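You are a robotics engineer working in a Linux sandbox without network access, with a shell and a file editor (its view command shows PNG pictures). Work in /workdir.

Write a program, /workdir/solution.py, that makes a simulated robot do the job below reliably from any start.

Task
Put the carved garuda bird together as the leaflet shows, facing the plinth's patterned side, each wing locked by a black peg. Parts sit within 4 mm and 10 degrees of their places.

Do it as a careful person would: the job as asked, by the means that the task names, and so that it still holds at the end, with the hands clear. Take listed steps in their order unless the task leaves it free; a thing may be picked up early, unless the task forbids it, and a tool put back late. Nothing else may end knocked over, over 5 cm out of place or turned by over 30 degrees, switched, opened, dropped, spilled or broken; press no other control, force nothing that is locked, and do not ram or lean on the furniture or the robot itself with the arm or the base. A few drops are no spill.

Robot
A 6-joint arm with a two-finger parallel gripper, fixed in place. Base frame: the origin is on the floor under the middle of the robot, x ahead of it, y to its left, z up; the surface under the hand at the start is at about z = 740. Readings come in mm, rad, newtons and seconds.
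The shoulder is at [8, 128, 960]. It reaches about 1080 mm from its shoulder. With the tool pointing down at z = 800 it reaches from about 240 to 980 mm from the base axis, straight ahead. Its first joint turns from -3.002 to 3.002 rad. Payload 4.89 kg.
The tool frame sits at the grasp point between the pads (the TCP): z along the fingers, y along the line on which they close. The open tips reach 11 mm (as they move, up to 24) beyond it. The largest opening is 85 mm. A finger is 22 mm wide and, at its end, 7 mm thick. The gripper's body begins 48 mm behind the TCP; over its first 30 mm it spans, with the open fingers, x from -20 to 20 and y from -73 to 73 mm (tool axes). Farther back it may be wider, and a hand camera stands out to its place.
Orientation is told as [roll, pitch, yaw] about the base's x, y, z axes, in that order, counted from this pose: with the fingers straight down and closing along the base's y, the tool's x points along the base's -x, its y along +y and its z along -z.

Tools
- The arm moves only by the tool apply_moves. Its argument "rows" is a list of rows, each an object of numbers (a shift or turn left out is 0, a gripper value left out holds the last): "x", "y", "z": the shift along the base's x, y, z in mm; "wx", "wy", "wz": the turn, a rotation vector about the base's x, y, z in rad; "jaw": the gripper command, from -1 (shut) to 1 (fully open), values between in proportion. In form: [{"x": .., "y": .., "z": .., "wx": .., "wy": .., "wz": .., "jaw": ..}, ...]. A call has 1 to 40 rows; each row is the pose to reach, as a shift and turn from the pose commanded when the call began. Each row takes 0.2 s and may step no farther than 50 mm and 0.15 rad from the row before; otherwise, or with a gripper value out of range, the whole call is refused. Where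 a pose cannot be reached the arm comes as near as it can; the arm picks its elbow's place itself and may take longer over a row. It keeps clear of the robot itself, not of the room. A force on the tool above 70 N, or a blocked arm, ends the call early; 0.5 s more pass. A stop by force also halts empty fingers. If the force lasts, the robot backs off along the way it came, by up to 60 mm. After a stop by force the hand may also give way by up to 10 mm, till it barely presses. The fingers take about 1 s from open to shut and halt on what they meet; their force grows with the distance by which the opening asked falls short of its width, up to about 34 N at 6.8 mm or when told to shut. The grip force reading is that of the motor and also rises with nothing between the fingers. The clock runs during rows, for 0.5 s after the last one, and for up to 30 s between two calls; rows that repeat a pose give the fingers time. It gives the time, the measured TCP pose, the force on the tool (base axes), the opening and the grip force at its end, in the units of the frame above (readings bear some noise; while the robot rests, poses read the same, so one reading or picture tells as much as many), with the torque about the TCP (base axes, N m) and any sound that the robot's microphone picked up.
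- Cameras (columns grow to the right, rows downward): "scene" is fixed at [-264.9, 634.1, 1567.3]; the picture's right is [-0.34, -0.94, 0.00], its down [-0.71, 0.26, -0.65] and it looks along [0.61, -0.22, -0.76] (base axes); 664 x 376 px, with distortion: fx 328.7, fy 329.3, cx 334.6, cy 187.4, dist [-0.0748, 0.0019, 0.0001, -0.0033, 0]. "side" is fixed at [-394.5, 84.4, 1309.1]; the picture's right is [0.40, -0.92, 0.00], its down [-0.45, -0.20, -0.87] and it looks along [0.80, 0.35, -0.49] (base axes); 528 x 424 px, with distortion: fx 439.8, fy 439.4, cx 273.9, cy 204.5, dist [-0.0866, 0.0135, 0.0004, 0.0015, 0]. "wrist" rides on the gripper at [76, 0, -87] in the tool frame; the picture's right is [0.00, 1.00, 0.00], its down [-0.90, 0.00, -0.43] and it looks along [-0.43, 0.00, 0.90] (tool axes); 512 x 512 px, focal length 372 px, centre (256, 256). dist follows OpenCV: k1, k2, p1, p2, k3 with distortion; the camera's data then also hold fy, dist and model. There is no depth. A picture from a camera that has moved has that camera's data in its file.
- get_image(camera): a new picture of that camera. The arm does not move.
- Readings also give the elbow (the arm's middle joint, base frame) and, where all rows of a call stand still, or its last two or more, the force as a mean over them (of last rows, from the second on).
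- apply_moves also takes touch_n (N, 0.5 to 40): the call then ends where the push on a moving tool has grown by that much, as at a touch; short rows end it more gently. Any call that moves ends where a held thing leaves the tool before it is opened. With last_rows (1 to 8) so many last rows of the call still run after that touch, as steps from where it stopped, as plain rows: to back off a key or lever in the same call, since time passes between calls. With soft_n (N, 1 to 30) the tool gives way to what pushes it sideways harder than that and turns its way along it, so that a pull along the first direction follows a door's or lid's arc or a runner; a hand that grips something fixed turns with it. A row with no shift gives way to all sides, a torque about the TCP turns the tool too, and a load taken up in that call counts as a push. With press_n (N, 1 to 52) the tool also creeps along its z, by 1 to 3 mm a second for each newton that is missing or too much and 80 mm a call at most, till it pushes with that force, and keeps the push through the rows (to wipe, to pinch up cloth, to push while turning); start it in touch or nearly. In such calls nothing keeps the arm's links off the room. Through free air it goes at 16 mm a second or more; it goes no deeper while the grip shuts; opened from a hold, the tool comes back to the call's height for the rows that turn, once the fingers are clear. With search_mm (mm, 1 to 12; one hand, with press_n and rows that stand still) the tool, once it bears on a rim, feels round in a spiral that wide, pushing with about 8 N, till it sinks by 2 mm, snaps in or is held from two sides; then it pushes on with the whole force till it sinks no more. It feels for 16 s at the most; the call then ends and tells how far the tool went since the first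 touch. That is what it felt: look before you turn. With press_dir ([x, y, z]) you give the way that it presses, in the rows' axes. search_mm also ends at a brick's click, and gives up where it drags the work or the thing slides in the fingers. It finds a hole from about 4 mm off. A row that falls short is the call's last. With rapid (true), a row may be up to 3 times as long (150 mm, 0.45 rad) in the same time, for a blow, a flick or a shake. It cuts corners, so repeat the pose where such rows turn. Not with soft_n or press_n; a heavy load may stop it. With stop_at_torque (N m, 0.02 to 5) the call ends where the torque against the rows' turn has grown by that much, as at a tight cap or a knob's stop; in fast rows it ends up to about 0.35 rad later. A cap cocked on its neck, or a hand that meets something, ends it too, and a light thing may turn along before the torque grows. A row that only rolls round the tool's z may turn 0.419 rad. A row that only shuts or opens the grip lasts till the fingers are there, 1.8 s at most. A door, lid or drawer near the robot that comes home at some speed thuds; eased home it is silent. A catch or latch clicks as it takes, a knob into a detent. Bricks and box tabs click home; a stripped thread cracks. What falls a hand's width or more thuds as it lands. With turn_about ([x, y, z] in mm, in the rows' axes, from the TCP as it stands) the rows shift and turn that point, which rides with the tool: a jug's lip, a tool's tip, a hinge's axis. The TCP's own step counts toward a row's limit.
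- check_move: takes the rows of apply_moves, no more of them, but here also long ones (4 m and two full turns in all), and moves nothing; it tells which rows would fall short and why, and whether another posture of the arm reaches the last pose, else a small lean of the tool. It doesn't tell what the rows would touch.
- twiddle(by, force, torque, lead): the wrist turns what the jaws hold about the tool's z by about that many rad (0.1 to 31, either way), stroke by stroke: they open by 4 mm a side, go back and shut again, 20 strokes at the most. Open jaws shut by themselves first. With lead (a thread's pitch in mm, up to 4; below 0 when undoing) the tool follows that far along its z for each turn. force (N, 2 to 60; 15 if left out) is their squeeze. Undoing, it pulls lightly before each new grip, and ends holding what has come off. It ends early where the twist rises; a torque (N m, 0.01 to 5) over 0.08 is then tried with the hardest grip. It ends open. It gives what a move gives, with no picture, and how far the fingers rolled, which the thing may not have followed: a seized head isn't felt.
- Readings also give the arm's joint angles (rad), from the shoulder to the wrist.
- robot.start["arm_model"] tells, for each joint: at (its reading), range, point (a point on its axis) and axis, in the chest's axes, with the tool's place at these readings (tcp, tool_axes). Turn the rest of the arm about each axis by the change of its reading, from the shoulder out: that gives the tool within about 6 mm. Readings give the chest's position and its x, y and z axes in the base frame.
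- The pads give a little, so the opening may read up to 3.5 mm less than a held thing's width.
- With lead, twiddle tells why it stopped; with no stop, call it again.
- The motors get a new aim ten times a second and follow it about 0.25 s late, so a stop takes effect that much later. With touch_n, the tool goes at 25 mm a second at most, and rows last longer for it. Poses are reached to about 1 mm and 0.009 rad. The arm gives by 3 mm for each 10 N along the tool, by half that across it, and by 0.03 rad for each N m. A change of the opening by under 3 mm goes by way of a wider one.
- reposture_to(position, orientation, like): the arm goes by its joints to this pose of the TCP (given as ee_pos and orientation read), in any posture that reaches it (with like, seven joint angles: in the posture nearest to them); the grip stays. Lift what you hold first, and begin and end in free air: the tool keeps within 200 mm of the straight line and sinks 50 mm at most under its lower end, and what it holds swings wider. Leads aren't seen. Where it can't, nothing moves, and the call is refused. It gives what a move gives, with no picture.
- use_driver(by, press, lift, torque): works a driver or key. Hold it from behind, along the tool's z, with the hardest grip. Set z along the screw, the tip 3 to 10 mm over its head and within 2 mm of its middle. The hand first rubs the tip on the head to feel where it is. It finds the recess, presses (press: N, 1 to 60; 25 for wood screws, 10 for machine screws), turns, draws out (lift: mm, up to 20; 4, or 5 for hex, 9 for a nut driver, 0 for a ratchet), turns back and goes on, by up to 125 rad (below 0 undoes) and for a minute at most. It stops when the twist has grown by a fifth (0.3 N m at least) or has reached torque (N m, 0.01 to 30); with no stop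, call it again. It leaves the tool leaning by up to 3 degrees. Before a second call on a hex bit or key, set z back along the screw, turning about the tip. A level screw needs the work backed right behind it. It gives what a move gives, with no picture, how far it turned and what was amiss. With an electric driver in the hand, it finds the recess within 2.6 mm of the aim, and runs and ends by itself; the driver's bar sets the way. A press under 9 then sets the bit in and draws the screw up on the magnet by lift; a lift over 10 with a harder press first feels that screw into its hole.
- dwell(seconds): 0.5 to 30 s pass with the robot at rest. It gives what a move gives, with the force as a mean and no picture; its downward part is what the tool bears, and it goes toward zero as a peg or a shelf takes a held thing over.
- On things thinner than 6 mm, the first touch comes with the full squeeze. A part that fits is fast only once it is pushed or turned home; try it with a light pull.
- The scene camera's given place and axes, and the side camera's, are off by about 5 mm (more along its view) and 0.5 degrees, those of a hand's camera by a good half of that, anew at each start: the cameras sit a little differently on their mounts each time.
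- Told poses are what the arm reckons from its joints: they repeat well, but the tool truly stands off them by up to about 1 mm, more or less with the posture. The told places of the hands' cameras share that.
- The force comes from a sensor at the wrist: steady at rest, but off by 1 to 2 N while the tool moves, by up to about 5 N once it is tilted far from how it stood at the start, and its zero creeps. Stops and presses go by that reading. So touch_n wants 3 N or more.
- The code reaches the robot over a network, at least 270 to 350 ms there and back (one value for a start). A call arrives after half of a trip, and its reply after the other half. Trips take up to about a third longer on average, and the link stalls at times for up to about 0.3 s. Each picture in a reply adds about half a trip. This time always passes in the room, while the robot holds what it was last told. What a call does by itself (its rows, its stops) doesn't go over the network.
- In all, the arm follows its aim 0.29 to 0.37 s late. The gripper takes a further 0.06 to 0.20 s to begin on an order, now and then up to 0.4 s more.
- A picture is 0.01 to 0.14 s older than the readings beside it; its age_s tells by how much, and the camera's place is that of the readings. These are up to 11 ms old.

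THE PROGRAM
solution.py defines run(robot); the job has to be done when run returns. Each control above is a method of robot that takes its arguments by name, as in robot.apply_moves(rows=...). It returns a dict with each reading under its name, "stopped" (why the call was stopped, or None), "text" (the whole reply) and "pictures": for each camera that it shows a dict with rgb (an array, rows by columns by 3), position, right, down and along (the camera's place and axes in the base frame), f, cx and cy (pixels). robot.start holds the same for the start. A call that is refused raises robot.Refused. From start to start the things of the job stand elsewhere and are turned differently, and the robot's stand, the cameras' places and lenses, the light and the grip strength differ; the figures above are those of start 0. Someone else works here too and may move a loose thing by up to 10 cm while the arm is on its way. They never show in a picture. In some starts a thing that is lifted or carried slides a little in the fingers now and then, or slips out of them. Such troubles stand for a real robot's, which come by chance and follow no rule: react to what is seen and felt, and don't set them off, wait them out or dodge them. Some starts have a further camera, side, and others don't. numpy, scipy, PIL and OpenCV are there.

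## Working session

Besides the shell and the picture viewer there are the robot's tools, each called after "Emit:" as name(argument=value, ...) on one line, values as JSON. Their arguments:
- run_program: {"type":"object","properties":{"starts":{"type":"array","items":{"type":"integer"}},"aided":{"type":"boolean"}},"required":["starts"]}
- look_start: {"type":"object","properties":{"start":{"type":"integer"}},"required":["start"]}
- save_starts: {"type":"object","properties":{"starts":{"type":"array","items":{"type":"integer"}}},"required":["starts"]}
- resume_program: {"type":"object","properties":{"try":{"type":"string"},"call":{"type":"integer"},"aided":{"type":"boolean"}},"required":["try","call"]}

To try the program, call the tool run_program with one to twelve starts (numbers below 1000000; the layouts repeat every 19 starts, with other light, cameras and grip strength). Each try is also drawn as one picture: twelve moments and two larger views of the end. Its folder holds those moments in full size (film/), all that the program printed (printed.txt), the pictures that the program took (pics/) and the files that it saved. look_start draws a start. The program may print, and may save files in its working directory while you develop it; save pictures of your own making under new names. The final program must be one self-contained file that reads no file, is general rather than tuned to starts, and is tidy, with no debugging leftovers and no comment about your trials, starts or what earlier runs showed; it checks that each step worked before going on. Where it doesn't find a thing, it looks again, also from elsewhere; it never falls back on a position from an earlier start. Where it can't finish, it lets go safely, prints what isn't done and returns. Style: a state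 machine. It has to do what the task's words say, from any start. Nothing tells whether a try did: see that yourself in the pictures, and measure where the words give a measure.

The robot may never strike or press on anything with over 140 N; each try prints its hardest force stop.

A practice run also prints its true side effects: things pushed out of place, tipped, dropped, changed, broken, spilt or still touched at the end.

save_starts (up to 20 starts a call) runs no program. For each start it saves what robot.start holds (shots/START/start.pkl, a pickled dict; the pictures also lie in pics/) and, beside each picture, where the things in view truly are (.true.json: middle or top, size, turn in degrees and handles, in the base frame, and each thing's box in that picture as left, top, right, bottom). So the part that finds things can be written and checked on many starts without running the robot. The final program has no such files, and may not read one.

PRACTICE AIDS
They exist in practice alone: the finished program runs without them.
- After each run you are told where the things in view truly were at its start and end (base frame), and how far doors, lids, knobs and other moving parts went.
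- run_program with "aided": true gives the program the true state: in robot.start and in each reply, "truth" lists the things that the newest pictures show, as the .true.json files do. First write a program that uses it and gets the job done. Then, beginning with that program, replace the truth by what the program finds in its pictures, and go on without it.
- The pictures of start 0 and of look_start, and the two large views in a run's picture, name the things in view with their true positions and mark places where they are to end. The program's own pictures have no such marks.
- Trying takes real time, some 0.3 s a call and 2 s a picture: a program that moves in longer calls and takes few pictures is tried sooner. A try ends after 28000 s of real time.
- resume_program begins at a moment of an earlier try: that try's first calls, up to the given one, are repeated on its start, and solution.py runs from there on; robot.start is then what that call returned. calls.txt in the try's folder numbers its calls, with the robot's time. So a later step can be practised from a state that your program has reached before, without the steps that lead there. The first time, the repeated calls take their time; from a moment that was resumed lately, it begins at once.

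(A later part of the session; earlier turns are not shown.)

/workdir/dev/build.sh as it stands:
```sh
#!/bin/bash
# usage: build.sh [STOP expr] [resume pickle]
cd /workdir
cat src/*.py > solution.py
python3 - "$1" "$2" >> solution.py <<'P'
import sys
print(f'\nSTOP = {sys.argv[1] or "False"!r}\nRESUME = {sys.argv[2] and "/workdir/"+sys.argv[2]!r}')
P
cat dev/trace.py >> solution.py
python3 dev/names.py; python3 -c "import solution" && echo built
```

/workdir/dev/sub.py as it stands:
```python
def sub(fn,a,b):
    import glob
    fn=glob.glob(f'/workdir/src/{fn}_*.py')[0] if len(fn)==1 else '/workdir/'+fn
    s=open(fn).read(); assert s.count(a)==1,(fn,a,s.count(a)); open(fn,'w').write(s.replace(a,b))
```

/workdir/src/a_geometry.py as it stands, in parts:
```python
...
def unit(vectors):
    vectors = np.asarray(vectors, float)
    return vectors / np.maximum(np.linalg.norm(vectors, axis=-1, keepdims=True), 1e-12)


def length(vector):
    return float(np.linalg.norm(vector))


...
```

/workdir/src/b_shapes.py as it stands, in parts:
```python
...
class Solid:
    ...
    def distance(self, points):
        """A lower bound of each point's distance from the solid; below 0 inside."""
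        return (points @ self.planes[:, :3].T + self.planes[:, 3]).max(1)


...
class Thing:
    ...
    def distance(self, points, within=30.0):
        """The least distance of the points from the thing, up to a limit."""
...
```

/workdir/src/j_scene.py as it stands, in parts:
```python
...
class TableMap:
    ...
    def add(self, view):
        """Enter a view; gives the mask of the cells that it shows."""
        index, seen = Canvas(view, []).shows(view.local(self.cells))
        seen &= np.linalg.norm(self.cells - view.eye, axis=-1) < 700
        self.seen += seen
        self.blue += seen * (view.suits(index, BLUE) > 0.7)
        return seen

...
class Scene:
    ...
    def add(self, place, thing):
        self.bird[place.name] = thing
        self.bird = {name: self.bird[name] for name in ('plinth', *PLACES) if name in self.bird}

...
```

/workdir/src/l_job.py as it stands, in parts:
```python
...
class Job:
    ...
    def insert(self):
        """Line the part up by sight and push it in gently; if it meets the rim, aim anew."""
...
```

```bash
cd /workdir && cat src/a_*.py src/c_*.py src/j_*.py
```

```text
import collections
import copy
import enum
import functools
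import itertools

import cv2
import numpy as np
from scipy import ndimage
from scipy.spatial import ConvexHull, KDTree
from scipy.spatial.transform import Rotation

# ----------------------------------------------------------------------------
# Geometry. Poses are 4 x 4 matrices; lengths are in mm and angles in rad.
# ----------------------------------------------------------------------------

EX, EY, EZ = np.eye(3)
DEG = np.pi / 180


def pose(rotation=None, position=(0, 0, 0)):
    out = np.eye(4)
    if rotation is not None:
        out[:3, :3] = rotation
    out[:3, 3] = position
    return out


def shift(x=0.0, y=0.0, z=0.0):
    return pose(None, (x, y, z))


def turn(vector, about=(0, 0, 0)):
    """The turn by a rotation vector about a point."""
    rotation = cv2.Rodrigues(np.asarray(vector, float))[0]
    return pose(rotation, about - rotation @ about)


def inverse(frame):
    return pose(frame[:3, :3].T, -frame[:3, :3].T @ frame[:3, 3])


def apply(frame, points):
    return np.asarray(points, float) @ frame[:3, :3].T + frame[:3, 3]


def unit(vectors):
    vectors = np.asarray(vectors, float)
    return vectors / np.maximum(np.linalg.norm(vectors, axis=-1, keepdims=True), 1e-12)


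def length(vector):
    return float(np.linalg.norm(vector))


def wrap(angle):
    return (angle + np.pi) % (2 * np.pi) - np.pi


def turn_between(start, end):
    """The rotation vector, in base axes, that takes one pose's axes to another's."""
    return Rotation.from_matrix(end[:3, :3] @ start[:3, :3].T).as_rotvec()


def turn_onto(source, target):
    """The shortest rotation vector that takes one direction to another."""
    axis = np.cross(source, target)
    angle = np.arctan2(length(axis), np.dot(source, target))
    if length(axis) < 1e-9:
        axis = np.cross(source, EY if abs(source[1]) < 0.9 else EX)
    return unit(axis) * angle


def blend(start, end, share):
    rotation = turn(turn_between(start, end) * share)[:3, :3] @ start[:3, :3]
    return pose(rotation, start[:3, 3] + share * (end[:3, 3] - start[:3, 3]))


def yaw_of(frame):
    return np.arctan2(frame[1, 0] - frame[0, 1], frame[0, 0] + frame[1, 1])


def tilt_of(frame):
    return np.arccos(np.clip(frame[2, 2], -1, 1))


def upright(position, yaw):
    return shift(*position) @ turn(yaw * EZ)


def heading(angle):
    return np.array([np.cos(angle), np.sin(angle), 0.0])


# ----------------------------------------------------------------------------
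# The kit. Each part has z up and its front toward -y, as it sits in the bird.
# ----------------------------------------------------------------------------

TABLE_Z = 740.0
SIDES = (-1, 1)


def tenon(width, depth, height):
    return block(WOOD, (width - 2, depth - 2, 0), (width, depth, 1.2), (width, depth, height))


def plinth_shape():
    holes = [Mark(rectangle(10.6, 10.6, 28, 15 * side, 5)) for side in SIDES]
    pattern = Mark(rectangle(150, 14, -60, 0, 14)[:, [0, 2, 1]], -EY, PATTERN)
    return Shape([block(BROWN, (170, 120, 0), (170, 120, 28))], [*holes, pattern])


def leg_shape():
    toes = [rod(GOLD, (0, 0, 20.6), 3.7, (x, y, 18.7), 1.9)
            for x, y in ((0, -23), (8, -18), (-8, -18), (0, 13))]
    return Shape([tenon(10, 10, 17.4), *toes,
                  turned(GOLD, (7.9, 17.4), (7.9, 17.8), (4.9, 23.4)),
                  turned(GOLD, (4.9, 23.4), (4.9, 37.6)),
                  turned(RUSSET, (6, 37.6), (9, 45), (11.2, 57), (10, 66.5)),
                  turned(WOOD, (4, 66.5), (4, 78.9), (2.6, 81))])


def body_shape():
    trunk = oval(WOOD, (23.3, 35.7, 0), (27.3, 40.5, 7), (30.2, 44.4, 16), (31.3, 46.7, 30),
                 (29.3, 43.2, 44), (24.1, 36, 56), half_width=28)
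    flower = np.vstack([ring(radius, z, y=32.2) for radius, z in ((11, -38), (10.6, -44.8), (4, -47.3))])
    holes = [Mark(rectangle(10.6, 10.6, 56, 0, -20)), Mark(rectangle(16.6, 7.6, 56, 0, 26))]
    for side in SIDES:
        holes += [Mark(ring(2.85, 56, 18 * side, 4, count=16)),
                  Mark(rectangle(12.7, 12.7, 28 * side, 4, 36.4)[:, [2, 0, 1]], side * EX),
                  Mark(ring(4.2, 0, 15 * side, -2, count=16), -EZ)]
    return Shape([trunk, Solid(flower[:, [0, 2, 1]], GOLD)], holes)


def wing_shape():
    """The origin is in the middle of the peg's hole, and the wing's tip toward +x."""
    stub = np.vstack([rectangle(5, 5, -11.8), rectangle(12.1, 12.1, -7), rectangle(12.1, 12.1, 10.4)])
    root = [(27.4, -15.5), (28.6, 0), (24.7, 12), (16.8, 20.3)]
    blade = [(83.2, -14.5), (97.4, 2), (106.7, 16), (115, 44), (108.6, 82.6), (72.3, 61.8), (36.3, 37.8)]
    return Shape([Solid(stub[:, [2, 0, 1]], WOOD),
                  plate(GOLD, 6.6, [(10.4, -15.7), (10.4, 13.7), *root]),
                  plate(RUSSET, 6.2, root + blade)],
                 [Mark(ring(2.7, 6.05 * side, count=16), side * EZ) for side in SIDES])


def peg_shape():
    return Shape([turned(WOOD, (1.25, 0), (2.55, 2.2), (2.55, 32)),
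                  turned(BLACK, (5.85, 32), (5.85, 43), (2.7, 47))])


def tail_shape():
    root = [(11.2, 14), (19.8, 29), (10, 33.5)]
    blade = [(19.8, 29), (34, 54), (37.5, 80), (28.3, 92), (19, 102.6), (0, 109.2)]
    return Shape([tenon(16, 7, 14), plate(GOLD, 6, root + mirrored(root)),
                  plate(RUSSET, 5.4, blade + mirrored(blade))])


def neck_shape():
    return Shape([tenon(10, 10, 13.7), turned(GOLD, (12.4, 13.7), (12.4, 20.1)),
                  turned(WOOD, (12.3, 20.1), (12.3, 22), (8.9, 30)),
                  turned(WOOD, (8.9, 30), (9.3, 44.4)),
                  block(WOOD, (8, 8, 44.4), (8, 8, 54.3), (6.2, 6.2, 56))])


def head_shape():
    solids = [oval(WOOD, (11.1, 14.9, 0), (14.7, 19, 7), (15.85, 20.25, 16), (14.3, 18.3, 25),
                   (10.1, 13.3, 32)),
              rod(GOLD, (0, -17, 18.2), 7.4, (0, -29.2, 18.3), 5.9),
              rod(GOLD, (0, -29.2, 18.3), 5.7, (0, -36.1, 13.3), 3.9),
              rod(GOLD, (0, -36.1, 13.3), 3.7, (0, -36.7, 6.6), 1.1),
              rod(GOLD, (0, -15, 7), 4.9, (0, -28, 6.2), 2)]
    for side in SIDES:
        solids += [rod(RUSSET, (13.3 * side, 1.9, 14), 4, (12.6 * side, 19.1, 26.1), 1.4),
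                   rod(WHITE, (10.1 * side, -8.6, 21.3), 4.7, (11.1 * side, -9.1, 21.3), 4.7)]
    return Shape(solids, [Mark(rectangle(6.6, 14.6, 32)), Mark(rectangle(8.6, 8.6, 0), -EZ)])


def crest_shape():
    root = [(11.2, 11), (8, 16.6), (0, 19.4)]
    outer = [(0, 11), (11.2, 11), (20.7, 27.9), (15.8, 30.7)]
    inner = [(0, 11), (15.8, 30.7), (12.5, 40), (6.7, 39.8)]
    middle = [(0, 11), (6.7, 39.8), (0, 45.5), (-6.7, 39.8)]
    feathers = [outer, inner, middle, mirrored(inner), mirrored(outer)]
    return Shape([tenon(14, 6, 11), plate(GOLD, 6.5, root + mirrored(root)),
                  *[plate(RED, 6.2, feather) for feather in feathers]])


def leg_holder_shape():
    holes = [Mark(rectangle(11.2, 11.2, 22, x, 42.5)) for x in (-75, 0, 75)]
    holes += [Mark(ring(3, 22, x, -42.5, count=12)) for x in (-80, -25)]
    return Shape([block(WOOD, (220, 145, 0), (220, 145, 22))],
                 [*holes, Mark(rectangle(15, 7, 22, 75, -42.5))])


def wing_holder_shape():
    slots = [Mark(rectangle(105, 8.4, 12, 57, -45)), Mark(rectangle(105, 8.4, 12, -42, 50)),
             Mark(rectangle(17, 8, 26, -90, -50))]
    return Shape([block(WOOD, (250, 150, 0), (250, 150, 12)),
                  block(WOOD, (44, 36, 12), (44, 36, 26), x=-90, y=-50)], slots)


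def leaflet_shape():
    return Shape([prism(PRINT, 420, [(-96, 0), (-93, 0), (52, 265), (55, 263)]),
                  prism(PRINT, 340, [(-90, 0), (96, 0), (-90, 2), (96, 2)])])


SHAPES = {'plinth': plinth_shape(), 'leg': leg_shape(), 'body': body_shape(),
          'wing': wing_shape(), 'peg': peg_shape(), 'tail': tail_shape(), 'neck': neck_shape(),
          'head': head_shape(), 'crest': crest_shape(), 'leg holder': leg_holder_shape(),
          'wing holder': wing_holder_shape(), 'leaflet': leaflet_shape()}
FURNITURE = ('plinth', 'wing holder', 'leg holder', 'leaflet')
PARTS = ('wing', 'wing', 'tail', 'body', 'head', 'leg', 'leg', 'neck', 'crest', 'peg', 'peg')
SYMMETRY = {'peg': 36, 'tail': 2, 'neck': 4, 'crest': 2}
HEIGHT_IN_HOLDER = {'wing': 20.0, 'tail': 12.0, 'crest': 11.0}


def same_poses(kind, frame):
    """All the poses in which a part is just the same as in this one."""
    count = SYMMETRY.get(kind, 1)
    return [frame @ turn(2 * np.pi * k / count * EZ) for k in range(count)]


def nearest_same(kind, frame, other):
    return max(same_poses(kind, frame), key=lambda same: (same * other)[:3, :3].sum())


class Place:
    """Where a part sits in its parent, which way it goes in, and how deep."""

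    def __init__(self, name, parent, seat, depth, way=-EZ, tip=(0, 0, 0)):
        self.name, self.kind, self.parent = name, name.split()[-1], parent
        self.seat, self.depth, self.way, self.tip = seat, depth, way, np.array(tip, float)

    def drawn_out(self, frame, distance):
        return frame @ shift(*-self.way * distance)

    def misfit(self, frame, goal):
        """How far a part is short of its goal, how far beside its way there, and how skew."""
        goal = nearest_same(self.kind, goal, frame)
        offset = self.tip - apply(inverse(goal) @ frame, self.tip)
        gap = offset @ self.way
        skew = inverse(goal) @ frame
        angle = tilt_of(skew) if self.kind == 'peg' else length(turn_between(goal, frame))
        return gap, length(offset - gap * self.way), angle


# The leaflet's steps, in their order.
PLACES = {place.name: place for place in (
    Place('left leg', 'plinth', shift(15, 5, 11), 17),
    Place('right leg', 'plinth', shift(-15, 5, 11), 17),
    Place('body', 'plinth', shift(0, 7, 77.7), 14.3),
    Place('left wing', 'body', upright((18, 4, 36.4), 0), 22, -EX, (-12, 0, 0)),
    Place('right wing', 'body', upright((-18, 4, 36.4), np.pi), 22, -EX, (-12, 0, 0)),
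    Place('left peg', 'body', shift(18, 4, 24), 32),
    Place('right peg', 'body', shift(-18, 4, 24), 32),
    Place('tail', 'body', shift(0, 26, 42), 14),
    Place('neck', 'body', shift(0, -20, 42.3), 13.7),
    Place('head', 'neck', shift(0, 0, 44.4), 11.6),
    Place('crest', 'head', upright((0, 0, 21), np.pi / 2), 11))}


# ----------------------------------------------------------------------------
# What is known of the table and the things on it.
# ----------------------------------------------------------------------------

class TableMap:
    """Which cells of the table's plane have been seen, and which of them are table."""

    CELL = 10.0

    def __init__(self):
        steps = np.arange(-1200, 1201, self.CELL)
        self.cells = np.stack(np.meshgrid(BASE[0] + steps, BASE[1] + steps, [TABLE_Z]), -1)[:, :, 0]
        self.radius = np.linalg.norm((self.cells - BASE)[..., :2], axis=-1)
        self.seen, self.blue = np.zeros((2, *self.radius.shape))

    def add(self, view):
        """Enter a view; gives the mask of the cells that it shows."""
        index, seen = Canvas(view, []).shows(view.local(self.cells))
        seen &= np.linalg.norm(self.cells - view.eye, axis=-1) < 700
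        self.seen += seen
        self.blue += seen * (view.suits(index, BLUE) > 0.7)
        return seen

    def top(self):
        """The mask of the table's top, as far as it is known."""
        blue = ndimage.binary_opening((self.blue > 0.3 * self.seen) & (self.radius > 170), iterations=2)
        labels, count = ndimage.label(ndimage.binary_dilation(blue, iterations=3))
        if not count:
            raise Mishap('the table is not in view')
        blue &= labels == np.bincount(labels[blue]).argmax()
        corners = cv2.convexHull(cv2.findNonZero(blue.astype(np.uint8)))
        return cv2.fillConvexPoly(np.zeros(blue.shape, np.uint8), corners, 1) > 0

    def table(self):
        cells = self.cells[self.top()]
        return Thing('table', np.eye(4), Shape([Solid(np.vstack([cells, cells - 20 * EZ]), BLUE)]))

    def wanted_spots(self, seen_lately, here):
        """Spots from above which much more of the table would be seen, the best first."""
        top = self.top()
        beyond = ndimage.binary_dilation(top, iterations=15) & (self.seen == 0)
        wanted = (top * ramp(seen_lately, 2.4, 0) + beyond) * (self.radius < 1050)
        merit = ndimage.uniform_filter(wanted, 48)[::6, ::6].ravel()
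        spots = self.cells[::6, ::6].reshape(-1, 3)
        order = np.argsort(-merit / (1500 + np.linalg.norm(spots - here, axis=1)))
        return spots[order[(merit[order] > 0.08) & (self.radius[::6, ::6].ravel()[order] > 420)]]


class Scene:
    """The table, the loose things on it, and the bird as far as it is built."""

    def __init__(self):
        self.table = None
        self.loose, self.lost = [], []
        self.bird = {}

    def things(self, *but):
        return [thing for thing in (*self.bird.values(), *self.loose) if thing not in but]

    def space(self, *but):
        return Space(self.table, self.things(*but))

    def backdrops(self, views, *but, also=()):
        return [Canvas(view, [self.table, *self.things(*but), *also]) for view in views]

    def places(self, around=None, reach=150.0, spacing=6.0):
        """A grid of points on the table, all of it or around a point."""
        top = self.table.shape.solids[0]
        axes = [np.arange(top.low[k], top.high[k], spacing) for k in (0, 1)]
        points = np.stack(np.meshgrid(*axes, [TABLE_Z - 10]), -1).reshape(-1, 3)
        if around is not None:
            points = points[np.linalg.norm((points - around)[:, :2], axis=1) < reach]
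        return points[top.distance(points) < 0, :2]

    def free_spots(self, part, count=3):
        """Spots in easy reach, with room all round, at which to set a part down."""
        spots = self.places(spacing=20.0)
        edges = ConvexHull(self.table.vertices[:, :2]).equations
        others = np.vstack([thing.cloud for thing in self.things(part)])[:, :2]
        room = np.minimum(KDTree(others).query(spots)[0], -(spots @ edges[:, :2].T + edges[:, 2]).max(1))
        merit = (np.minimum(room, part.shape.radius + 70)
                 - np.abs(np.linalg.norm(spots - BASE[:2], axis=1) - 560) / 8
                 - np.linalg.norm(spots - part.centre[:2], axis=1) / 40)
        chosen = []
        for _ in range(count):
            chosen.append(np.r_[spots[merit.argmax()], TABLE_Z])
            merit[np.linalg.norm(spots - chosen[-1][:2], axis=1) < 120] = -np.inf
        return chosen

    def missing(self, kinds):
        known = collections.Counter(thing.kind for thing in self.things())
        return list((collections.Counter(kinds) - known).elements())

    def discover(self, kinds, views, around=None, reach=150.0):
        """Search the views for those of some things that are not yet known."""
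        backdrops, places = self.backdrops(views), self.places(around, reach)
        for kind in self.missing(kinds):
            thing = search(kind, backdrops, places)
            if thing:
                backdrops = [backdrop.plus(thing) for backdrop in backdrops]
                if kind == 'plinth':
                    self.bird[kind] = thing
                else:
                    self.loose.append(thing)

    def add(self, place, thing):
        self.bird[place.name] = thing
        self.bird = {name: self.bird[name] for name in ('plinth', *PLACES) if name in self.bird}

    def remove(self, thing):
        self.loose = [other for other in self.loose if other is not thing]
        self.bird = {name: other for name, other in self.bird.items() if other is not thing}

    def lose(self, thing):
        self.remove(thing)
        self.lost.append(thing)

    def take_off(self, name):
        """Note that a part has come off the bird, with what sat on it."""
        self.lost.append(self.bird.pop(name))
        for place in PLACES.values():
            if place.parent == name and place.name in self.bird:
                self.take_off(place.name)

    def move(self, name, thing):
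        """Note a new pose of a part of the bird; what sits on that part goes along."""
        motion = thing.pose @ inverse(self.bird[name].pose)
        self.bird[name] = thing
        for child, part in self.bird.items():
            if child in PLACES and PLACES[child].parent == name:
                self.move(child, part.at(motion @ part.pose))

    def ideal(self, name):
        """Where a part sits if every joint is true."""
        if name == 'plinth':
            return self.bird[name].pose
        return self.ideal(PLACES[name].parent) @ PLACES[name].seat

    def seat(self, place, gap=0.0):
        return place.drawn_out(self.bird[place.parent].pose @ place.seat, gap)

    def goal(self, place):
        """Where a part is to go: into its parent as that stands, as true as the play allows."""
        seat = self.seat(place)
        error = turn_between(seat, self.ideal(place.name))
        error *= min(0.7, 1.5 * DEG / (length(error) + 1e-9))
        return turn(error, apply(place.drawn_out(seat, place.depth), place.tip)) @ seat

    def misfit(self, place, thing):
        return place.misfit(thing.pose, self.seat(place))

    def gap(self, place):
        return self.misfit(place, self.bird[place.name])[0]

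    def is_home(self, place):
        if place.name not in self.bird:
            return False
        gap, beside, angle = self.misfit(place, self.bird[place.name])
        return gap < 1.5 and beside < 3 and angle < 8 * DEG
```

```bash
cd /workdir && cat dev/sub.py && python3 - <<'E'
import sys; sys.path.insert(0,'dev')
from sub import sub
sub('k','''def in_sight(thing''','''def hidden(point, eye, things):
    ray = point + unit(eye - point) * np.arange(9, length(eye - point), 2.0)[:, None]
    return any(thing.distance(ray, 1) < 0 for thing in things)


def in_sight(thing''')
E
cat > dev/names.py <<'E'
import ast,sys,builtins,glob
src=''.join(open(f).read() for f in sorted(glob.glob('/workdir/src/*.py')))
t=ast.parse(src)
d=set(dir(builtins)); used=set(); attrs=set(); defs=set(); aset=set()
for n in ast.walk(t):
    if isinstance(n,(ast.FunctionDef,ast.ClassDef)): d.add(n.name); defs.add(n.name)
    elif isinstance(n,ast.Name):
        (used if isinstance(n.ctx,ast.Load) else d).add(n.id)
    elif isinstance(n,ast.arg): d.add(n.arg)
    elif isinstance(n,ast.alias): d.add((n.asname or n.name).split('.')[0])
    elif isinstance(n,ast.ExceptHandler) and n.name: d.add(n.name)
    elif isinstance(n,ast.Attribute): (attrs if isinstance(n.ctx,ast.Load) else aset).add(n.attr)
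top={x.id for n in t.body if isinstance(n,ast.Assign) for tt in n.targets for x in ast.walk(tt) if isinstance(x,ast.Name)}
if used-d: print('UNDEFINED',used-d)
states=set('survey choose search locate approach pick carry insert press set_down release check recover finish give_up run'.split())
u={x for x in (defs|top)-used-attrs-states if not x.startswith('__')}
if u: print('unused',u)
E
sed -i 's|^python3 -c "import solution"|python3 dev/names.py; python3 -c "import solution"|' dev/build.sh
sed -i 's|traceback.print_exc(file=out)|print(traceback.format_exc().splitlines()[-1], file=out)|' dev/trace.py
grep -c "def hidden" src/k_*; dev/build.sh "job.setbacks>4"; df -h /workdir | tail -1
```

```text
def sub(fn,a,b):
    import glob
    fn=glob.glob(f'/workdir/src/{fn}_*.py')[0] if len(fn)==1 else '/workdir/'+fn
    s=open(fn).read(); assert s.count(a)==1,(fn,a,s.count(a)); open(fn,'w').write(s.replace(a,b))
1
built
/dev/vda        252G  2.2G   79G   3% /
```

Emit:
run_program(starts=[1], aided=true)

```text
start 1: the program ran to its end; ended at 571 s after 431 calls; force stops 0; side effects: none; picture: runs/013_start1/film.png
truly, at the start (base frame, mm): bird plinth middle [512.0, 446.0, 754.0], turned -9.0 degrees; carved bird body middle [328.0, 321.0, 768.0], turned 6.0 degrees; bird leg middle [228.0, 375.0, 780.0], turned 68.0 degrees; carved wing middle [755.0, 419.0, 793.0], turned -169.0 degrees; black locking peg middle [64.0, 456.0, 746.0], turned -82.0 degrees; bird leg middle [206.0, 637.0, 780.0], turned -106.0 degrees; carved wing middle [870.0, 344.0, 793.0], turned 11.0 degrees; black locking peg middle [163.0, 352.0, 746.0], turned -61.0 degrees; fan-shaped tail middle [724.0, 312.0, 807.0], turned 11.0 degrees; bird neck middle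 [116.0, 612.0, 768.0], turned 126.0 degrees; beaked bird head middle [452.0, 279.0, 756.0], turned 85.0 degrees; red crest middle [334.0, 447.0, 773.0], turned -6.0 degrees; wing holder middle [803.0, 377.0, 753.0], turned 11.0 degrees
truly, at the end (base frame, mm): bird plinth middle [512.0, 446.0, 754.0], turned -9.0 degrees; carved bird body middle [513.0, 454.0, 846.0], turned -9.0 degrees; bird leg middle [526.0, 444.0, 791.0], turned -9.0 degrees; carved wing middle [180.0, 759.0, 789.0], turned -135.0 degrees; black locking peg middle [64.0, 456.0, 746.0], turned -82.0 degrees; bird leg middle [497.0, 449.0, 791.0], turned -9.0 degrees; carved wing middle [870.0, 344.0, 793.0], turned 11.0 degrees; black locking peg middle [163.0, 352.0, 746.0], turned -61.0 degrees; fan-shaped tail middle [724.0, 312.0, 807.0], turned 11.0 degrees; bird neck middle [116.0, 612.0, 768.0], turned 126.0 degrees; beaked bird head middle [452.0, 279.0, 756.0], turned 85.0 degrees; red crest middle [334.0, 447.0, 773.0], turned -6.0 degrees; leg holder middle [264.0, 498.0, 751.0], turned -6.0 degrees; bird leaflet middle [544.0, 704.0, 873.0], turned -11.0 degrees
END PICK undone ['left wing', 'right wing', 'left peg', 'right peg', 'tail', 'neck', 'head', 'crest'] clock 571.3 cpu 108 real 425 MB 234
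```

```bash
cd /workdir && cat dev/lg; dev/lg 013_start1 0 500 "SEATED|^[A-Z_]+:|sight|lean|Error|^==" | cut -c1-220 | tail -90
```

```text
#!/bin/bash
# lg run [from] [to] [pattern]
d=$(ls -d /workdir/runs/$1* | tail -1)
awk -v a=${2:-0} -v b=${3:-99999} '{ if (match($0,/#[0-9]+/)) n=substr($0,RSTART+1,RLENGTH-1)+0; if(n>=a && n<=b) print }' $d/log.txt | grep -E "${4:-.}" | sed 's/stopped in row/row/; s/the force on the tool changed.*/TOUCH/; s/  */ /g' | cut -c1-${W:-170}
== PRESS leg #78 clock 141.7 cpu 25 real 95
== RELEASE leg #78 clock 141.7 cpu 25 real 95
== CHECK leg #80 clock 146.7 cpu 26 real 97
 SEATED right leg like 0.84 gap 0.85 beside 0.03 ang 0.6 leg [497.4 449.5 792.4] yaw -9.0 tilt 0.3 | err [0.4 0.5 1.4] tyaw -9 ttilt 0
== CHOOSE leg #86 clock 154.7 cpu 26 real 102
== LOCATE leg #86 clock 154.7 cpu 26 real 102
== APPROACH leg #95 clock 168.2 cpu 27 real 111
 left leg w22 open 46/38 lift 25 cost 0.0 short 0 tcp [ 0. 0. 67.32] z [ 0. 0. -1.] y [0. 1. 0.] lean 0/0
== PICK leg #97 clock 175.0 cpu 30 real 115
== CARRY leg #101 clock 180.9 cpu 30 real 119
== INSERT leg #104 clock 188.9 cpu 30 real 124
 sight 0.2s out 24.4 gap 41.4 tipoff [ 0.91 -0.12 41.41] ang 0.8 inhand [-0.02 0.01 -0. ] [-0.01 -0.02 -0.39]
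 sight 0.2s out 6.4 gap 23.4 tipoff [-0.13 0.31 23.38] ang 0.3 inhand [ 0.03 0.02 -0. ] [-0. 0.01 -0.32]
 sight 0.2s out -16.9 gap 0.1 tipoff [-0.11 0.24 0.1 ] ang 0.2 inhand [ 0.03 0.02 -0. ] [-0. 0.01 -0.32]
== PRESS leg #109 clock 196.2 cpu 31 real 130
== RELEASE leg #109 clock 196.2 cpu 31 real 130
== CHECK leg #111 clock 201.2 cpu 31 real 135
 SEATED left leg like 0.80 gap 0.62 beside 0.09 ang 1.1 leg [526.3 444.5 792.1] yaw -10.6 tilt 0.2 | err [0.3 0.5 1.1] tyaw -10 ttilt 0
== CHOOSE leg #117 clock 210.0 cpu 31 real 141
== LOCATE body #117 clock 210.0 cpu 31 real 141
== APPROACH body #126 clock 223.2 cpu 34 real 151
 body w56 open 80/72 lift 25 cost 0.0 short 0 tcp [ 0. 0. 37.77] z [ 0. 0. -1.] y [-1. 0. 0.] lean 0/0
== PICK body #128 clock 231.3 cpu 34 real 155
== CARRY body #132 clock 237.8 cpu 35 real 159
== INSERT body #135 clock 244.8 cpu 35 real 165
 sight 0.3s out 24.4 gap 38.7 tipoff [ 0.28 -0.97 38.71] ang 0.1 inhand [-0.03 -0.01 -0.02] [-0.01 -0.14 -0.04]
 sight 0.3s out 6.4 gap 20.7 tipoff [-0.32 -0.08 20.67] ang 0.1 inhand [ 0.01 -0.01 -0.02] [-0.02 -0.12 -0.02]
 sight 0.2s out -14.0 gap 0.3 tipoff [-0.09 0.28 0.33] ang 0.4 inhand [ 0.01 -0.01 -0.02] [-0.02 -0.12 -0.02]
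== PRESS body #140 clock 251.9 cpu 36 real 175
== RELEASE body #140 clock 251.9 cpu 36 real 175
== CHECK body #142 clock 257.4 cpu 36 real 178
 SEATED body like 0.62 gap 0.51 beside 0.85 ang 0.2 body [512.5 453.7 846.2] yaw -9.3 tilt 0.1 | err [-0.5 -0.3 0.2] tyaw -9 ttilt 0
== CHOOSE body #148 clock 264.8 cpu 37 real 184
== LOCATE wing #148 clock 264.8 cpu 37 real 184
== APPROACH wing #157 clock 277.3 cpu 38 real 192
 left wing w7 open 31/23 lift 25 cost 0.0 short 0 tcp [48. 0. 24.63] z [ 0. 0. -1.] y [0. 1. 0.] lean 0/0
 left wing w7 open 31/23 lift 25 cost 0.0 short 0 tcp [48. 0. 24.63] z [ 0. 0. -1.] y [0. 1. 0.] lean 1/0
 left wing w7 open 31/23 lift 25 cost 0.0 short 0 tcp [48. 0. 24.63] z [ 0. 0. -1.] y [0. 1. 0.] lean 1/0
 left wing w7 open 31/23 lift 25 cost 0.0 short 0 tcp [48. 0. 24.63] z [ 0. 0. -1.] y [0. 1. 0.] lean 1/0
 left wing w7 open 31/23 lift 25 cost 0.0 short 0 tcp [48. 0. 24.63] z [ 0. 0. -1.] y [0. 1. 0.] lean 1/0
 None w7 open 31/23 lift 25 cost 0.0 short 0.0 tcp [48. 0. 24.63] z [ 0. 0. -1.] y [ 0. -1. 0.] lean 0/1
== PICK wing #195 clock 305.5 cpu 50 real 221
== CARRY wing #199 clock 311.2 cpu 50 real 226
== SET_DOWN wing #202 clock 323.3 cpu 50 real 233
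== RELEASE wing #205 clock 329.2 cpu 50 real 237
== LOCATE wing #207 clock 333.6 cpu 50 real 238
== APPROACH wing #216 clock 347.2 cpu 51 real 246
 left wing w7 open 31/23 lift 25 cost 0.0 short 0 tcp [48. 0. 24.63] z [ 0. 0. -1.] y [0. 1. 0.] lean 1/0
 left wing w7 open 31/23 lift 25 cost 0.0 short 0 tcp [48. 0. 24.63] z [ 0. 0. -1.] y [0. 1. 0.] lean 1/0
 left wing w7 open 31/23 lift 25 cost 0.0 short 0 tcp [48. 0. 24.63] z [ 0. 0. -1.] y [0. 1. 0.] lean 1/0
 left wing w7 open 31/23 lift 25 cost 0.0 short 0 tcp [48. 0. 24.63] z [ 0. 0. -1.] y [0. 1. 0.] lean 1/0
 left wing w7 open 31/23 lift 25 cost 0.0 short 0 tcp [48. 0. 24.63] z [ 0. 0. -1.] y [0. 1. 0.] lean 1/0
 None w7 open 31/23 lift 25 cost 0.0 short 0.0 tcp [48. 0. 24.63] z [ 0. 0. -1.] y [ 0. -1. 0.] lean 1/1
== PICK wing #254 clock 378.5 cpu 66 real 278
== CARRY wing #258 clock 384.4 cpu 66 real 282
== SET_DOWN wing #261 clock 388.9 cpu 66 real 284
== RELEASE wing #264 clock 394.9 cpu 66 real 288
== LOCATE wing #266 clock 399.3 cpu 66 real 289
== APPROACH wing #275 clock 413.0 cpu 67 real 296
 left wing w7 open 31/23 lift 25 cost 0.0 short 0 tcp [48. 0. 24.63] z [ 0. 0. -1.] y [0. 1. 0.] lean 1/0
 left wing w7 open 31/23 lift 25 cost 0.0 short 0 tcp [48. 0. 24.63] z [ 0. 0. -1.] y [0. 1. 0.] lean 1/0
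 left wing w7 open 31/23 lift 25 cost 0.0 short 0 tcp [48. 0. 24.63] z [ 0. 0. -1.] y [0. 1. 0.] lean 1/0
 left wing w7 open 31/23 lift 25 cost 0.0 short 0 tcp [48. 0. 24.63] z [ 0. 0. -1.] y [0. 1. 0.] lean 1/0
 left wing w7 open 31/23 lift 25 cost 0.0 short 0 tcp [48. 0. 24.63] z [ 0. 0. -1.] y [0. 1. 0.] lean 1/0
 None w7 open 31/23 lift 25 cost 0.0 short 0.0 tcp [48. 0. 24.63] z [ 0. 0. -1.] y [ 0. -1. 0.] lean 1/1
== PICK wing #313 clock 443.6 cpu 81 real 328
== CARRY wing #317 clock 449.3 cpu 81 real 332
== SET_DOWN wing #320 clock 453.8 cpu 81 real 334
== RELEASE wing #323 clock 460.0 cpu 81 real 337
== LOCATE wing #325 clock 464.4 cpu 81 real 339
== APPROACH wing #334 clock 478.1 cpu 82 real 346
 left wing w7 open 31/23 lift 25 cost 0.0 short 0 tcp [48. 0. 24.63] z [ 0. 0. -1.] y [0. 1. 0.] lean 1/0
 left wing w7 open 31/23 lift 25 cost 0.0 short 0 tcp [48. 0. 24.63] z [ 0. 0. -1.] y [0. 1. 0.] lean 1/0
 left wing w7 open 31/23 lift 25 cost 0.0 short 0 tcp [48. 0. 24.63] z [ 0. 0. -1.] y [0. 1. 0.] lean 1/0
 left wing w7 open 31/23 lift 25 cost 0.0 short 0 tcp [48. 0. 24.63] z [ 0. 0. -1.] y [0. 1. 0.] lean 1/0
 left wing w7 open 31/23 lift 25 cost 0.0 short 0 tcp [48. 0. 24.63] z [ 0. 0. -1.] y [0. 1. 0.] lean 1/0
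 None w7 open 31/23 lift 25 cost 0.0 short 0.0 tcp [48. 0. 24.63] z [ 0. 0. -1.] y [ 0. -1. 0.] lean 1/1
== PICK wing #372 clock 507.5 cpu 94 real 376
== CARRY wing #376 clock 513.2 cpu 94 real 380
== SET_DOWN wing #379 clock 517.7 cpu 94 real 382
== RELEASE wing #382 clock 523.8 cpu 94 real 386
== LOCATE wing #384 clock 528.2 cpu 94 real 388
== APPROACH wing #393 clock 541.9 cpu 95 real 395
 left wing w7 open 31/23 lift 25 cost 0.0 short 0 tcp [48. 0. 24.63] z [ 0. 0. -1.] y [0. 1. 0.] lean 1/0
 left wing w7 open 31/23 lift 25 cost 0.0 short 0 tcp [48. 0. 24.63] z [ 0. 0. -1.] y [0. 1. 0.] lean 1/0
 left wing w7 open 31/23 lift 25 cost 0.0 short 0 tcp [48. 0. 24.63] z [ 0. 0. -1.] y [0. 1. 0.] lean 1/0
 left wing w7 open 31/23 lift 25 cost 0.0 short 0 tcp [48. 0. 24.63] z [ 0. 0. -1.] y [0. 1. 0.] lean 1/0
 left wing w7 open 31/23 lift 25 cost 0.0 short 0 tcp [48. 0. 24.63] z [ 0. 0. -1.] y [0. 1. 0.] lean 1/0
 None w7 open 31/23 lift 25 cost 0.0 short 0.0 tcp [48. 0. 24.63] z [ 0. 0. -1.] y [ 0. -1. 0.] lean 1/1
== PICK wing #431 clock 571.3 cpu 108 real 425
```

View /workdir/runs/013_start1/film.png

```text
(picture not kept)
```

```bash
cd /workdir && W=260 dev/lg 013_start1 156 200 | awk 'NR<12 || NR>38'; W=260 dev/lg 013_start1 216 222; cat src/d_*.py
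```

```text
 #156 move 11 [-43.1 33.7 -16.9] j1.0 tNone -> [694.6, 434.2, 882.9] F[0.2, -0.2, -0.1] w85.0 
 #157 look eye [591. 463. 927.]
 best 0.89 [review 1] wing holder [803.1 377.8 753. ] yaw 10.4 tilt 0.0 | err [ 0.1 0.8 -0. ] tyaw 11 ttilt 0
 best 0.87 [review 1] wing [869.1 344.1 792.6] yaw 10.2 tilt 0.6 | err [-0.9 0.1 -0.4] tyaw 11 ttilt 0
 best 0.82 [review 1] tail [723.6 311.8 807.2] yaw 10.4 tilt 0.3 | err [-0.4 -0.2 0.2] tyaw 11 ttilt 0
 like 0.78 [locate] wing [756. 419.7 792.9] yaw -169.3 tilt 0.0 | err [ 1. 0.7 -0.1] tyaw -169 ttilt 0
 like 0.78 [locate] wing [756. 419.7 792.9] yaw -169.3 tilt 0.0 | err [ 1. 0.7 -0.1] tyaw -169 ttilt 0
== APPROACH wing #157 clock 277.3 cpu 38 real 192
 plans 60 1.4s
 left wing w7 open 31/23 lift 25 cost 0.0 short 0 tcp [48. 0. 24.63] z [ 0. 0. -1.] y [0. 1. 0.] lean 0/0
 #158 check q [0.39, 0.832, 0.992, 1.857, 1.602, -2.596] would fall short: row 29, 30, 31, 32, 33, 34 (row 29: joint 6 at its end (1 is at the shoulder); short by 1.0 mm and 0.681 rad; another posture of the arm reaches the last pose)
 #186 check q [0.39, 0.845, 1.002, 1.88, 1.602, -2.595] would fall short: row 29, 30, 31, 32, 33, 34 (row 29: joint 6 at its end (1 is at the shoulder); short by 1.0 mm and 0.681 rad; another posture of the arm reaches the last pose)
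 #187 check q [0.391, 0.836, 0.969, 1.838, 1.602, -2.595] would fall short: row 29, 30, 31, 32, 33, 34 (row 29: joint 6 at its end (1 is at the shoulder); short by 1.0 mm and 0.681 rad; another posture of the arm reaches the last pose)
 #188 check q [0.38, 1.037, 0.604, 1.46, 1.573, -2.497] would fall short: row 28, 29, 30, 31, 32, 33, 34 (row 28: joint 6 at its end (1 is at the shoulder); short by 1.0 mm and 0.82 rad; another posture of the arm reaches the last pose)
 #189 check q [0.38, 1.072, 0.543, 1.434, 1.573, -2.497] would fall short: row 28, 29, 30, 31, 32, 33, 34 (row 28: joint 6 at its end (1 is at the shoulder); short by 1.0 mm and 0.82 rad; another posture of the arm reaches the last pose)
 #190 check q [0.381, 1.11, 0.474, 1.403, 1.573, -2.496] would fall short: row 28, 29, 30, 31, 32, 33, 34 (row 28: joint 6 at its end (1 is at the shoulder); short by 1.0 mm and 0.82 rad; another posture of the arm reaches the last pose)
 #191 check q [0.38, 1.037, 0.604, 1.46, 1.573, -2.497] would fall short: row 28, 29, 30, 31, 32, 33, 34 (row 28: joint 6 at its end (1 is at the shoulder); short by 1.0 mm and 0.82 rad; another posture of the arm reaches the last pose)
 #192 check q [0.38, 1.072, 0.543, 1.434, 1.573, -2.497] would fall short: row 28, 29, 30, 31, 32, 33, 34 (row 28: joint 6 at its end (1 is at the shoulder); short by 1.0 mm and 0.82 rad; another posture of the arm reaches the last pose)
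 #193 check q [0.381, 1.11, 0.474, 1.403, 1.573, -2.496] would fall short: row 28, 29, 30, 31, 32, 33, 34 (row 28: joint 6 at its end (1 is at the shoulder); short by 1.0 mm and 0.82 rad; another posture of the arm reaches the last pose)
 plans 1 0.1s
 left wing w7 open 31/23 lift 25 cost 0.0 short 0 tcp [48. 0. 24.63] z [ 0. 0. -1.] y [0. 1. 0.] lean 1/0
 plans 1 0.1s
 left wing w7 open 31/23 lift 25 cost 0.0 short 0 tcp [48. 0. 24.63] z [ 0. 0. -1.] y [0. 1. 0.] lean 1/0
 plans 1 0.1s
 left wing w7 open 31/23 lift 25 cost 0.0 short 0 tcp [48. 0. 24.63] z [ 0. 0. -1.] y [0. 1. 0.] lean 1/0
 plans 1 0.1s
 left wing w7 open 31/23 lift 25 cost 0.0 short 0 tcp [48. 0. 24.63] z [ 0. 0. -1.] y [0. 1. 0.] lean 1/0
 plans 4 5.9s
 None w7 open 31/23 lift 25 cost 0.0 short 0.0 tcp [48. 0. 24.63] z [ 0. 0. -1.] y [ 0. -1. 0.] lean 0/1
 #195 move 10 [ 64.6 -14.5 -52.9] j-0.3 tNone -> [758.9, 419.4, 829.2] F[-0.8, -0.1, 1.0] w31.1 
== PICK wing #195 clock 305.5 cpu 50 real 221
 #196 look eye [683. 406. 917.]
 best 0.75 [pick 1] wing [756.1 419.7 792.9] yaw -169.5 tilt 0.0 | err [ 1.1 0.7 -0.1] tyaw -169 ttilt 0
 #197 move 12 [ 0.4 0.1 -44.8] j9.0 t6 -> [759.2, 419.8, 784.5] F[-0.7, -0.8, 0.7] w31.1 
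 #198 move 1 [0. 0. 0.] j-1.0 tNone -> [759.2, 419.8, 784.5] F[-0.9, -0.5, 0.6] w7.3 
 #199 look eye [683. 406. 872.]
 best 0.64 [fit_held 1] wing [755.2 419.5 792.9] yaw -169.7 tilt 0.1 | err [ 0.2 0.5 -0.1] tyaw -169 ttilt 0
== CARRY wing #199 clock 311.2 cpu 50 real 226
 #200 move 6 [ 0. 0. 25.] j9.0 tNone -> [759.1, 419.9, 809.9] F[-0.3, -0.9, 0.4] w7.3 
 #216 look eye [ 15. 804. 923.]
 like 0.85 [locate] wing [181.2 761.8 789. ] yaw -135.1 tilt 1.0 | err [0.2 0.8 0. ] tyaw -135 ttilt 0
 like 0.85 [locate] wing [181.2 761.8 789. ] yaw -135.1 tilt 1.0 | err [0.2 0.8 0. ] tyaw -135 ttilt 0
== APPROACH wing #216 clock 347.2 cpu 51 real 246
 plans 60 1.3s
 left wing w7 open 31/23 lift 25 cost 0.0 short 0 tcp [48. 0. 24.63] z [ 0. 0. -1.] y [0. 1. 0.] lean 1/0
 #217 check q [1.293, 0.783, 1.139, 1.917, 1.683, -1.611] would fall short: row 29, 30, 31, 32, 33, 34, 35, 36, 37, 38, 39, 40 (row 29: joint 6 at its end (1 is at the shoulder); short by 1.0 mm and 1.728 rad; another posture of the arm reaches the last pose
 #218 check q [1.292, 0.784, 1.143, 1.923, 1.683, -1.612] would fall short: row 29, 30, 31, 32, 33, 34, 35, 36, 37, 38, 39, 40 (row 29: joint 6 at its end (1 is at the shoulder); short by 1.0 mm and 1.728 rad; another posture of the arm reaches the last pose
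 #219 check q [1.291, 0.784, 1.148, 1.928, 1.683, -1.613] would fall short: row 29, 30, 31, 32, 33, 34, 35, 36, 37, 38, 39, 40 (row 29: joint 6 at its end (1 is at the shoulder); short by 1.0 mm and 1.728 rad; another posture of the arm reaches the last pose
 #220 check q [1.293, 0.783, 1.139, 1.917, 1.683, -1.611] would fall short: row 29, 30, 31, 32, 33, 34, 35, 36, 37, 38, 39, 40 (row 29: joint 6 at its end (1 is at the shoulder); short by 1.0 mm and 1.728 rad; another posture of the arm reaches the last pose
 #221 check q [1.292, 0.784, 1.143, 1.923, 1.683, -1.612] would fall short: row 29, 30, 31, 32, 33, 34, 35, 36, 37, 38, 39, 40 (row 29: joint 6 at its end (1 is at the shoulder); short by 1.0 mm and 1.728 rad; another posture of the arm reaches the last pose
 #222 check q [1.291, 0.784, 1.148, 1.928, 1.683, -1.613] would fall short: row 29, 30, 31, 32, 33, 34, 35, 36, 37, 38, 39, 40 (row 29: joint 6 at its end (1 is at the shoulder); short by 1.0 mm and 1.728 rad; another posture of the arm reaches the last pose


# ----------------------------------------------------------------------------
# The robot's own build.
# ----------------------------------------------------------------------------

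BASE = np.array([60.0, 0.0, 960.0])
UPPER_ARM, FOREARM, WRIST_SIDE, WRIST_DROP, TOOL_LENGTH = 425.0, 392.0, 134.0, 100.0, 242.0
JOINT_LOW = np.array([-2.9, -1.6, 0.25, -1.1, 0.35, -3.02])
JOINT_HIGH = np.array([2.9, 1.9, 2.8, 4.7, 2.8, 3.02])
FLANGE = pose([[-1, 0, 0], [0, 0, 1], [0, 1, 0]], (0, TOOL_LENGTH, 0))
DOWN = pose(np.diag([-1.0, 1.0, -1.0]))
CAMERA_MOUNT = shift(76.25, 0, -86.85) @ turn(-0.445 * EY) @ turn(90 * DEG * EZ)
WIDE_OPEN = 85
STAND = Thing('stand', np.eye(4), Shape([box(HAND, (-250, 150), (-100, 100), (810, 862))]))


def finger_tip(opening):
    """How far the finger tips reach beyond the TCP."""
    return np.sqrt(57.15 ** 2 - (opening / 2 - 4.9) ** 2) - 32.5


@functools.cache
def hand_shape(opening):
    """The gripper and its camera in the tool's frame."""
    pad, tip = opening / 2, finger_tip(opening)
    links = [(22, [(pad, tip), (pad + 7, tip), (pad + 7, tip - 38), (pad, tip - 38)]),
             (15, [(pad + 6, tip - 5), (pad + 11, tip - 5), (pad + 13, tip - 11),
                   (pad + 13, tip - 44), (pad + 6, tip - 44)]),
             (27, [(pad + 3, tip - 41), (pad + 29, tip - 44), (pad + 32, tip - 50), (pad + 3, tip - 54)]),
             (39, [(pad + 2, tip - 52), (pad + 13, tip - 50), (20, -80), (7, -77)]),
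             (27, [(pad + 31, tip - 47), (pad + 19, tip - 52), (30, -83),
                   (61 + pad / 5, -58 - pad * 0.68)])]
    fingers = [prism(HAND, width, side) for width, outline in links
               for side in (outline, mirrored(outline))]
    housing = apply(CAMERA_MOUNT, np.vstack([rectangle(44, 44, -2), rectangle(44, 44, -36)]))
    return Shape([*fingers, block(HAND, (40, 76, -50), (40, 76, -78)),
                  turned(HAND, (40, -72), (46, -150), (46, -230)),
                  box(HAND, (-60, 0), (-20, 20), (-190, -100)),
                  Solid(np.vstack([housing, rectangle(10, 24, -145, 35)]), HAND)])


def hand_at(tool, opening):
    return Thing('hand', tool, hand_shape(round(opening)))


def arm_frames(joints):
    """The frames at the elbow, at the forearm's end, in the wrist and at the TCP."""
    elbow = shift(*BASE) @ turn(joints[0] * EZ) @ turn(joints[1] * EY) @ shift(z=UPPER_ARM)
    forearm = elbow @ turn(joints[2] * EY) @ shift(z=FOREARM) @ turn(-joints[3] * EY)
    wrist = forearm @ shift(WRIST_DROP, WRIST_SIDE) @ turn(-joints[4] * EX)
    return elbow, forearm, wrist, wrist @ turn(joints[5] * EY) @ FLANGE


def joints_for(tool):
    """The joint angles, elbow up, that reach a pose of the tool; None if there are none."""
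    wrist = tool[:3, 3] - TOOL_LENGTH * tool[:3, 2] - BASE
    radius = length(wrist[:2])
    if radius < WRIST_SIDE + 50:
        return None
    pan = np.arctan2(wrist[1], wrist[0]) - np.arcsin(WRIST_SIDE / radius)
    back = turn(-pan * EZ)
    wrist, axis = apply(back, wrist), apply(back, tool[:3, 2])
    bend, pitch = np.arccos(np.clip(axis[1], -1, 1)), np.arctan2(-axis[0], -axis[2])
    x, z = wrist[0] - WRIST_DROP * np.cos(pitch), wrist[2] + WRIST_DROP * np.sin(pitch)
    cosine = (x * x + z * z - UPPER_ARM ** 2 - FOREARM ** 2) / (2 * UPPER_ARM * FOREARM)
    if abs(cosine) > 1:
        return None
    elbow = np.arccos(cosine)
    lift = np.arctan2(x, z) - np.arctan2(FOREARM * np.sin(elbow), UPPER_ARM + FOREARM * cosine)
    rest = turn(bend * EX) @ turn(-pitch * EY) @ back @ tool @ inverse(FLANGE)
    joints = np.array([pan, lift, elbow, lift + elbow - pitch, bend,
                       np.arctan2(rest[0, 2], rest[0, 0])])
    return joints if ((joints > JOINT_LOW) & (joints < JOINT_HIGH)).all() else None


def arm_links(joints):
    """The middle lines of the shoulder and upper arm, the forearm, and the wrist's links."""
    elbow, forearm, wrist, _ = arm_frames(joints)
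    shoulder = apply(elbow, [(0, 0, -UPPER_ARM), (0, 150, -UPPER_ARM), (0, 138, 0)])
    return np.array([(BASE - 100 * EZ, BASE), shoulder[:2], shoulder[1:],
                     (elbow[:3, 3], forearm[:3, 3]),
                     apply(forearm, [(0, -20, 0), (0, WRIST_SIDE, 0)]),
                     apply(forearm, [(-25, WRIST_SIDE, 0), (WRIST_DROP, WRIST_SIDE, 0)]),
                     apply(wrist, [(0, -25, 0), (0, 30, 0)])])


def distance_to_lines(points, lines):
    """The least distance between some points and some straight pieces of line."""
    least = np.inf
    for start, end in lines:
        span, offsets = end - start, points - start
        shares = np.clip(offsets @ span / (span @ span), 0, 1)
        least = ((offsets - shares[:, None] * span) ** 2).sum(1).min(initial=least)
    return np.sqrt(least)
```

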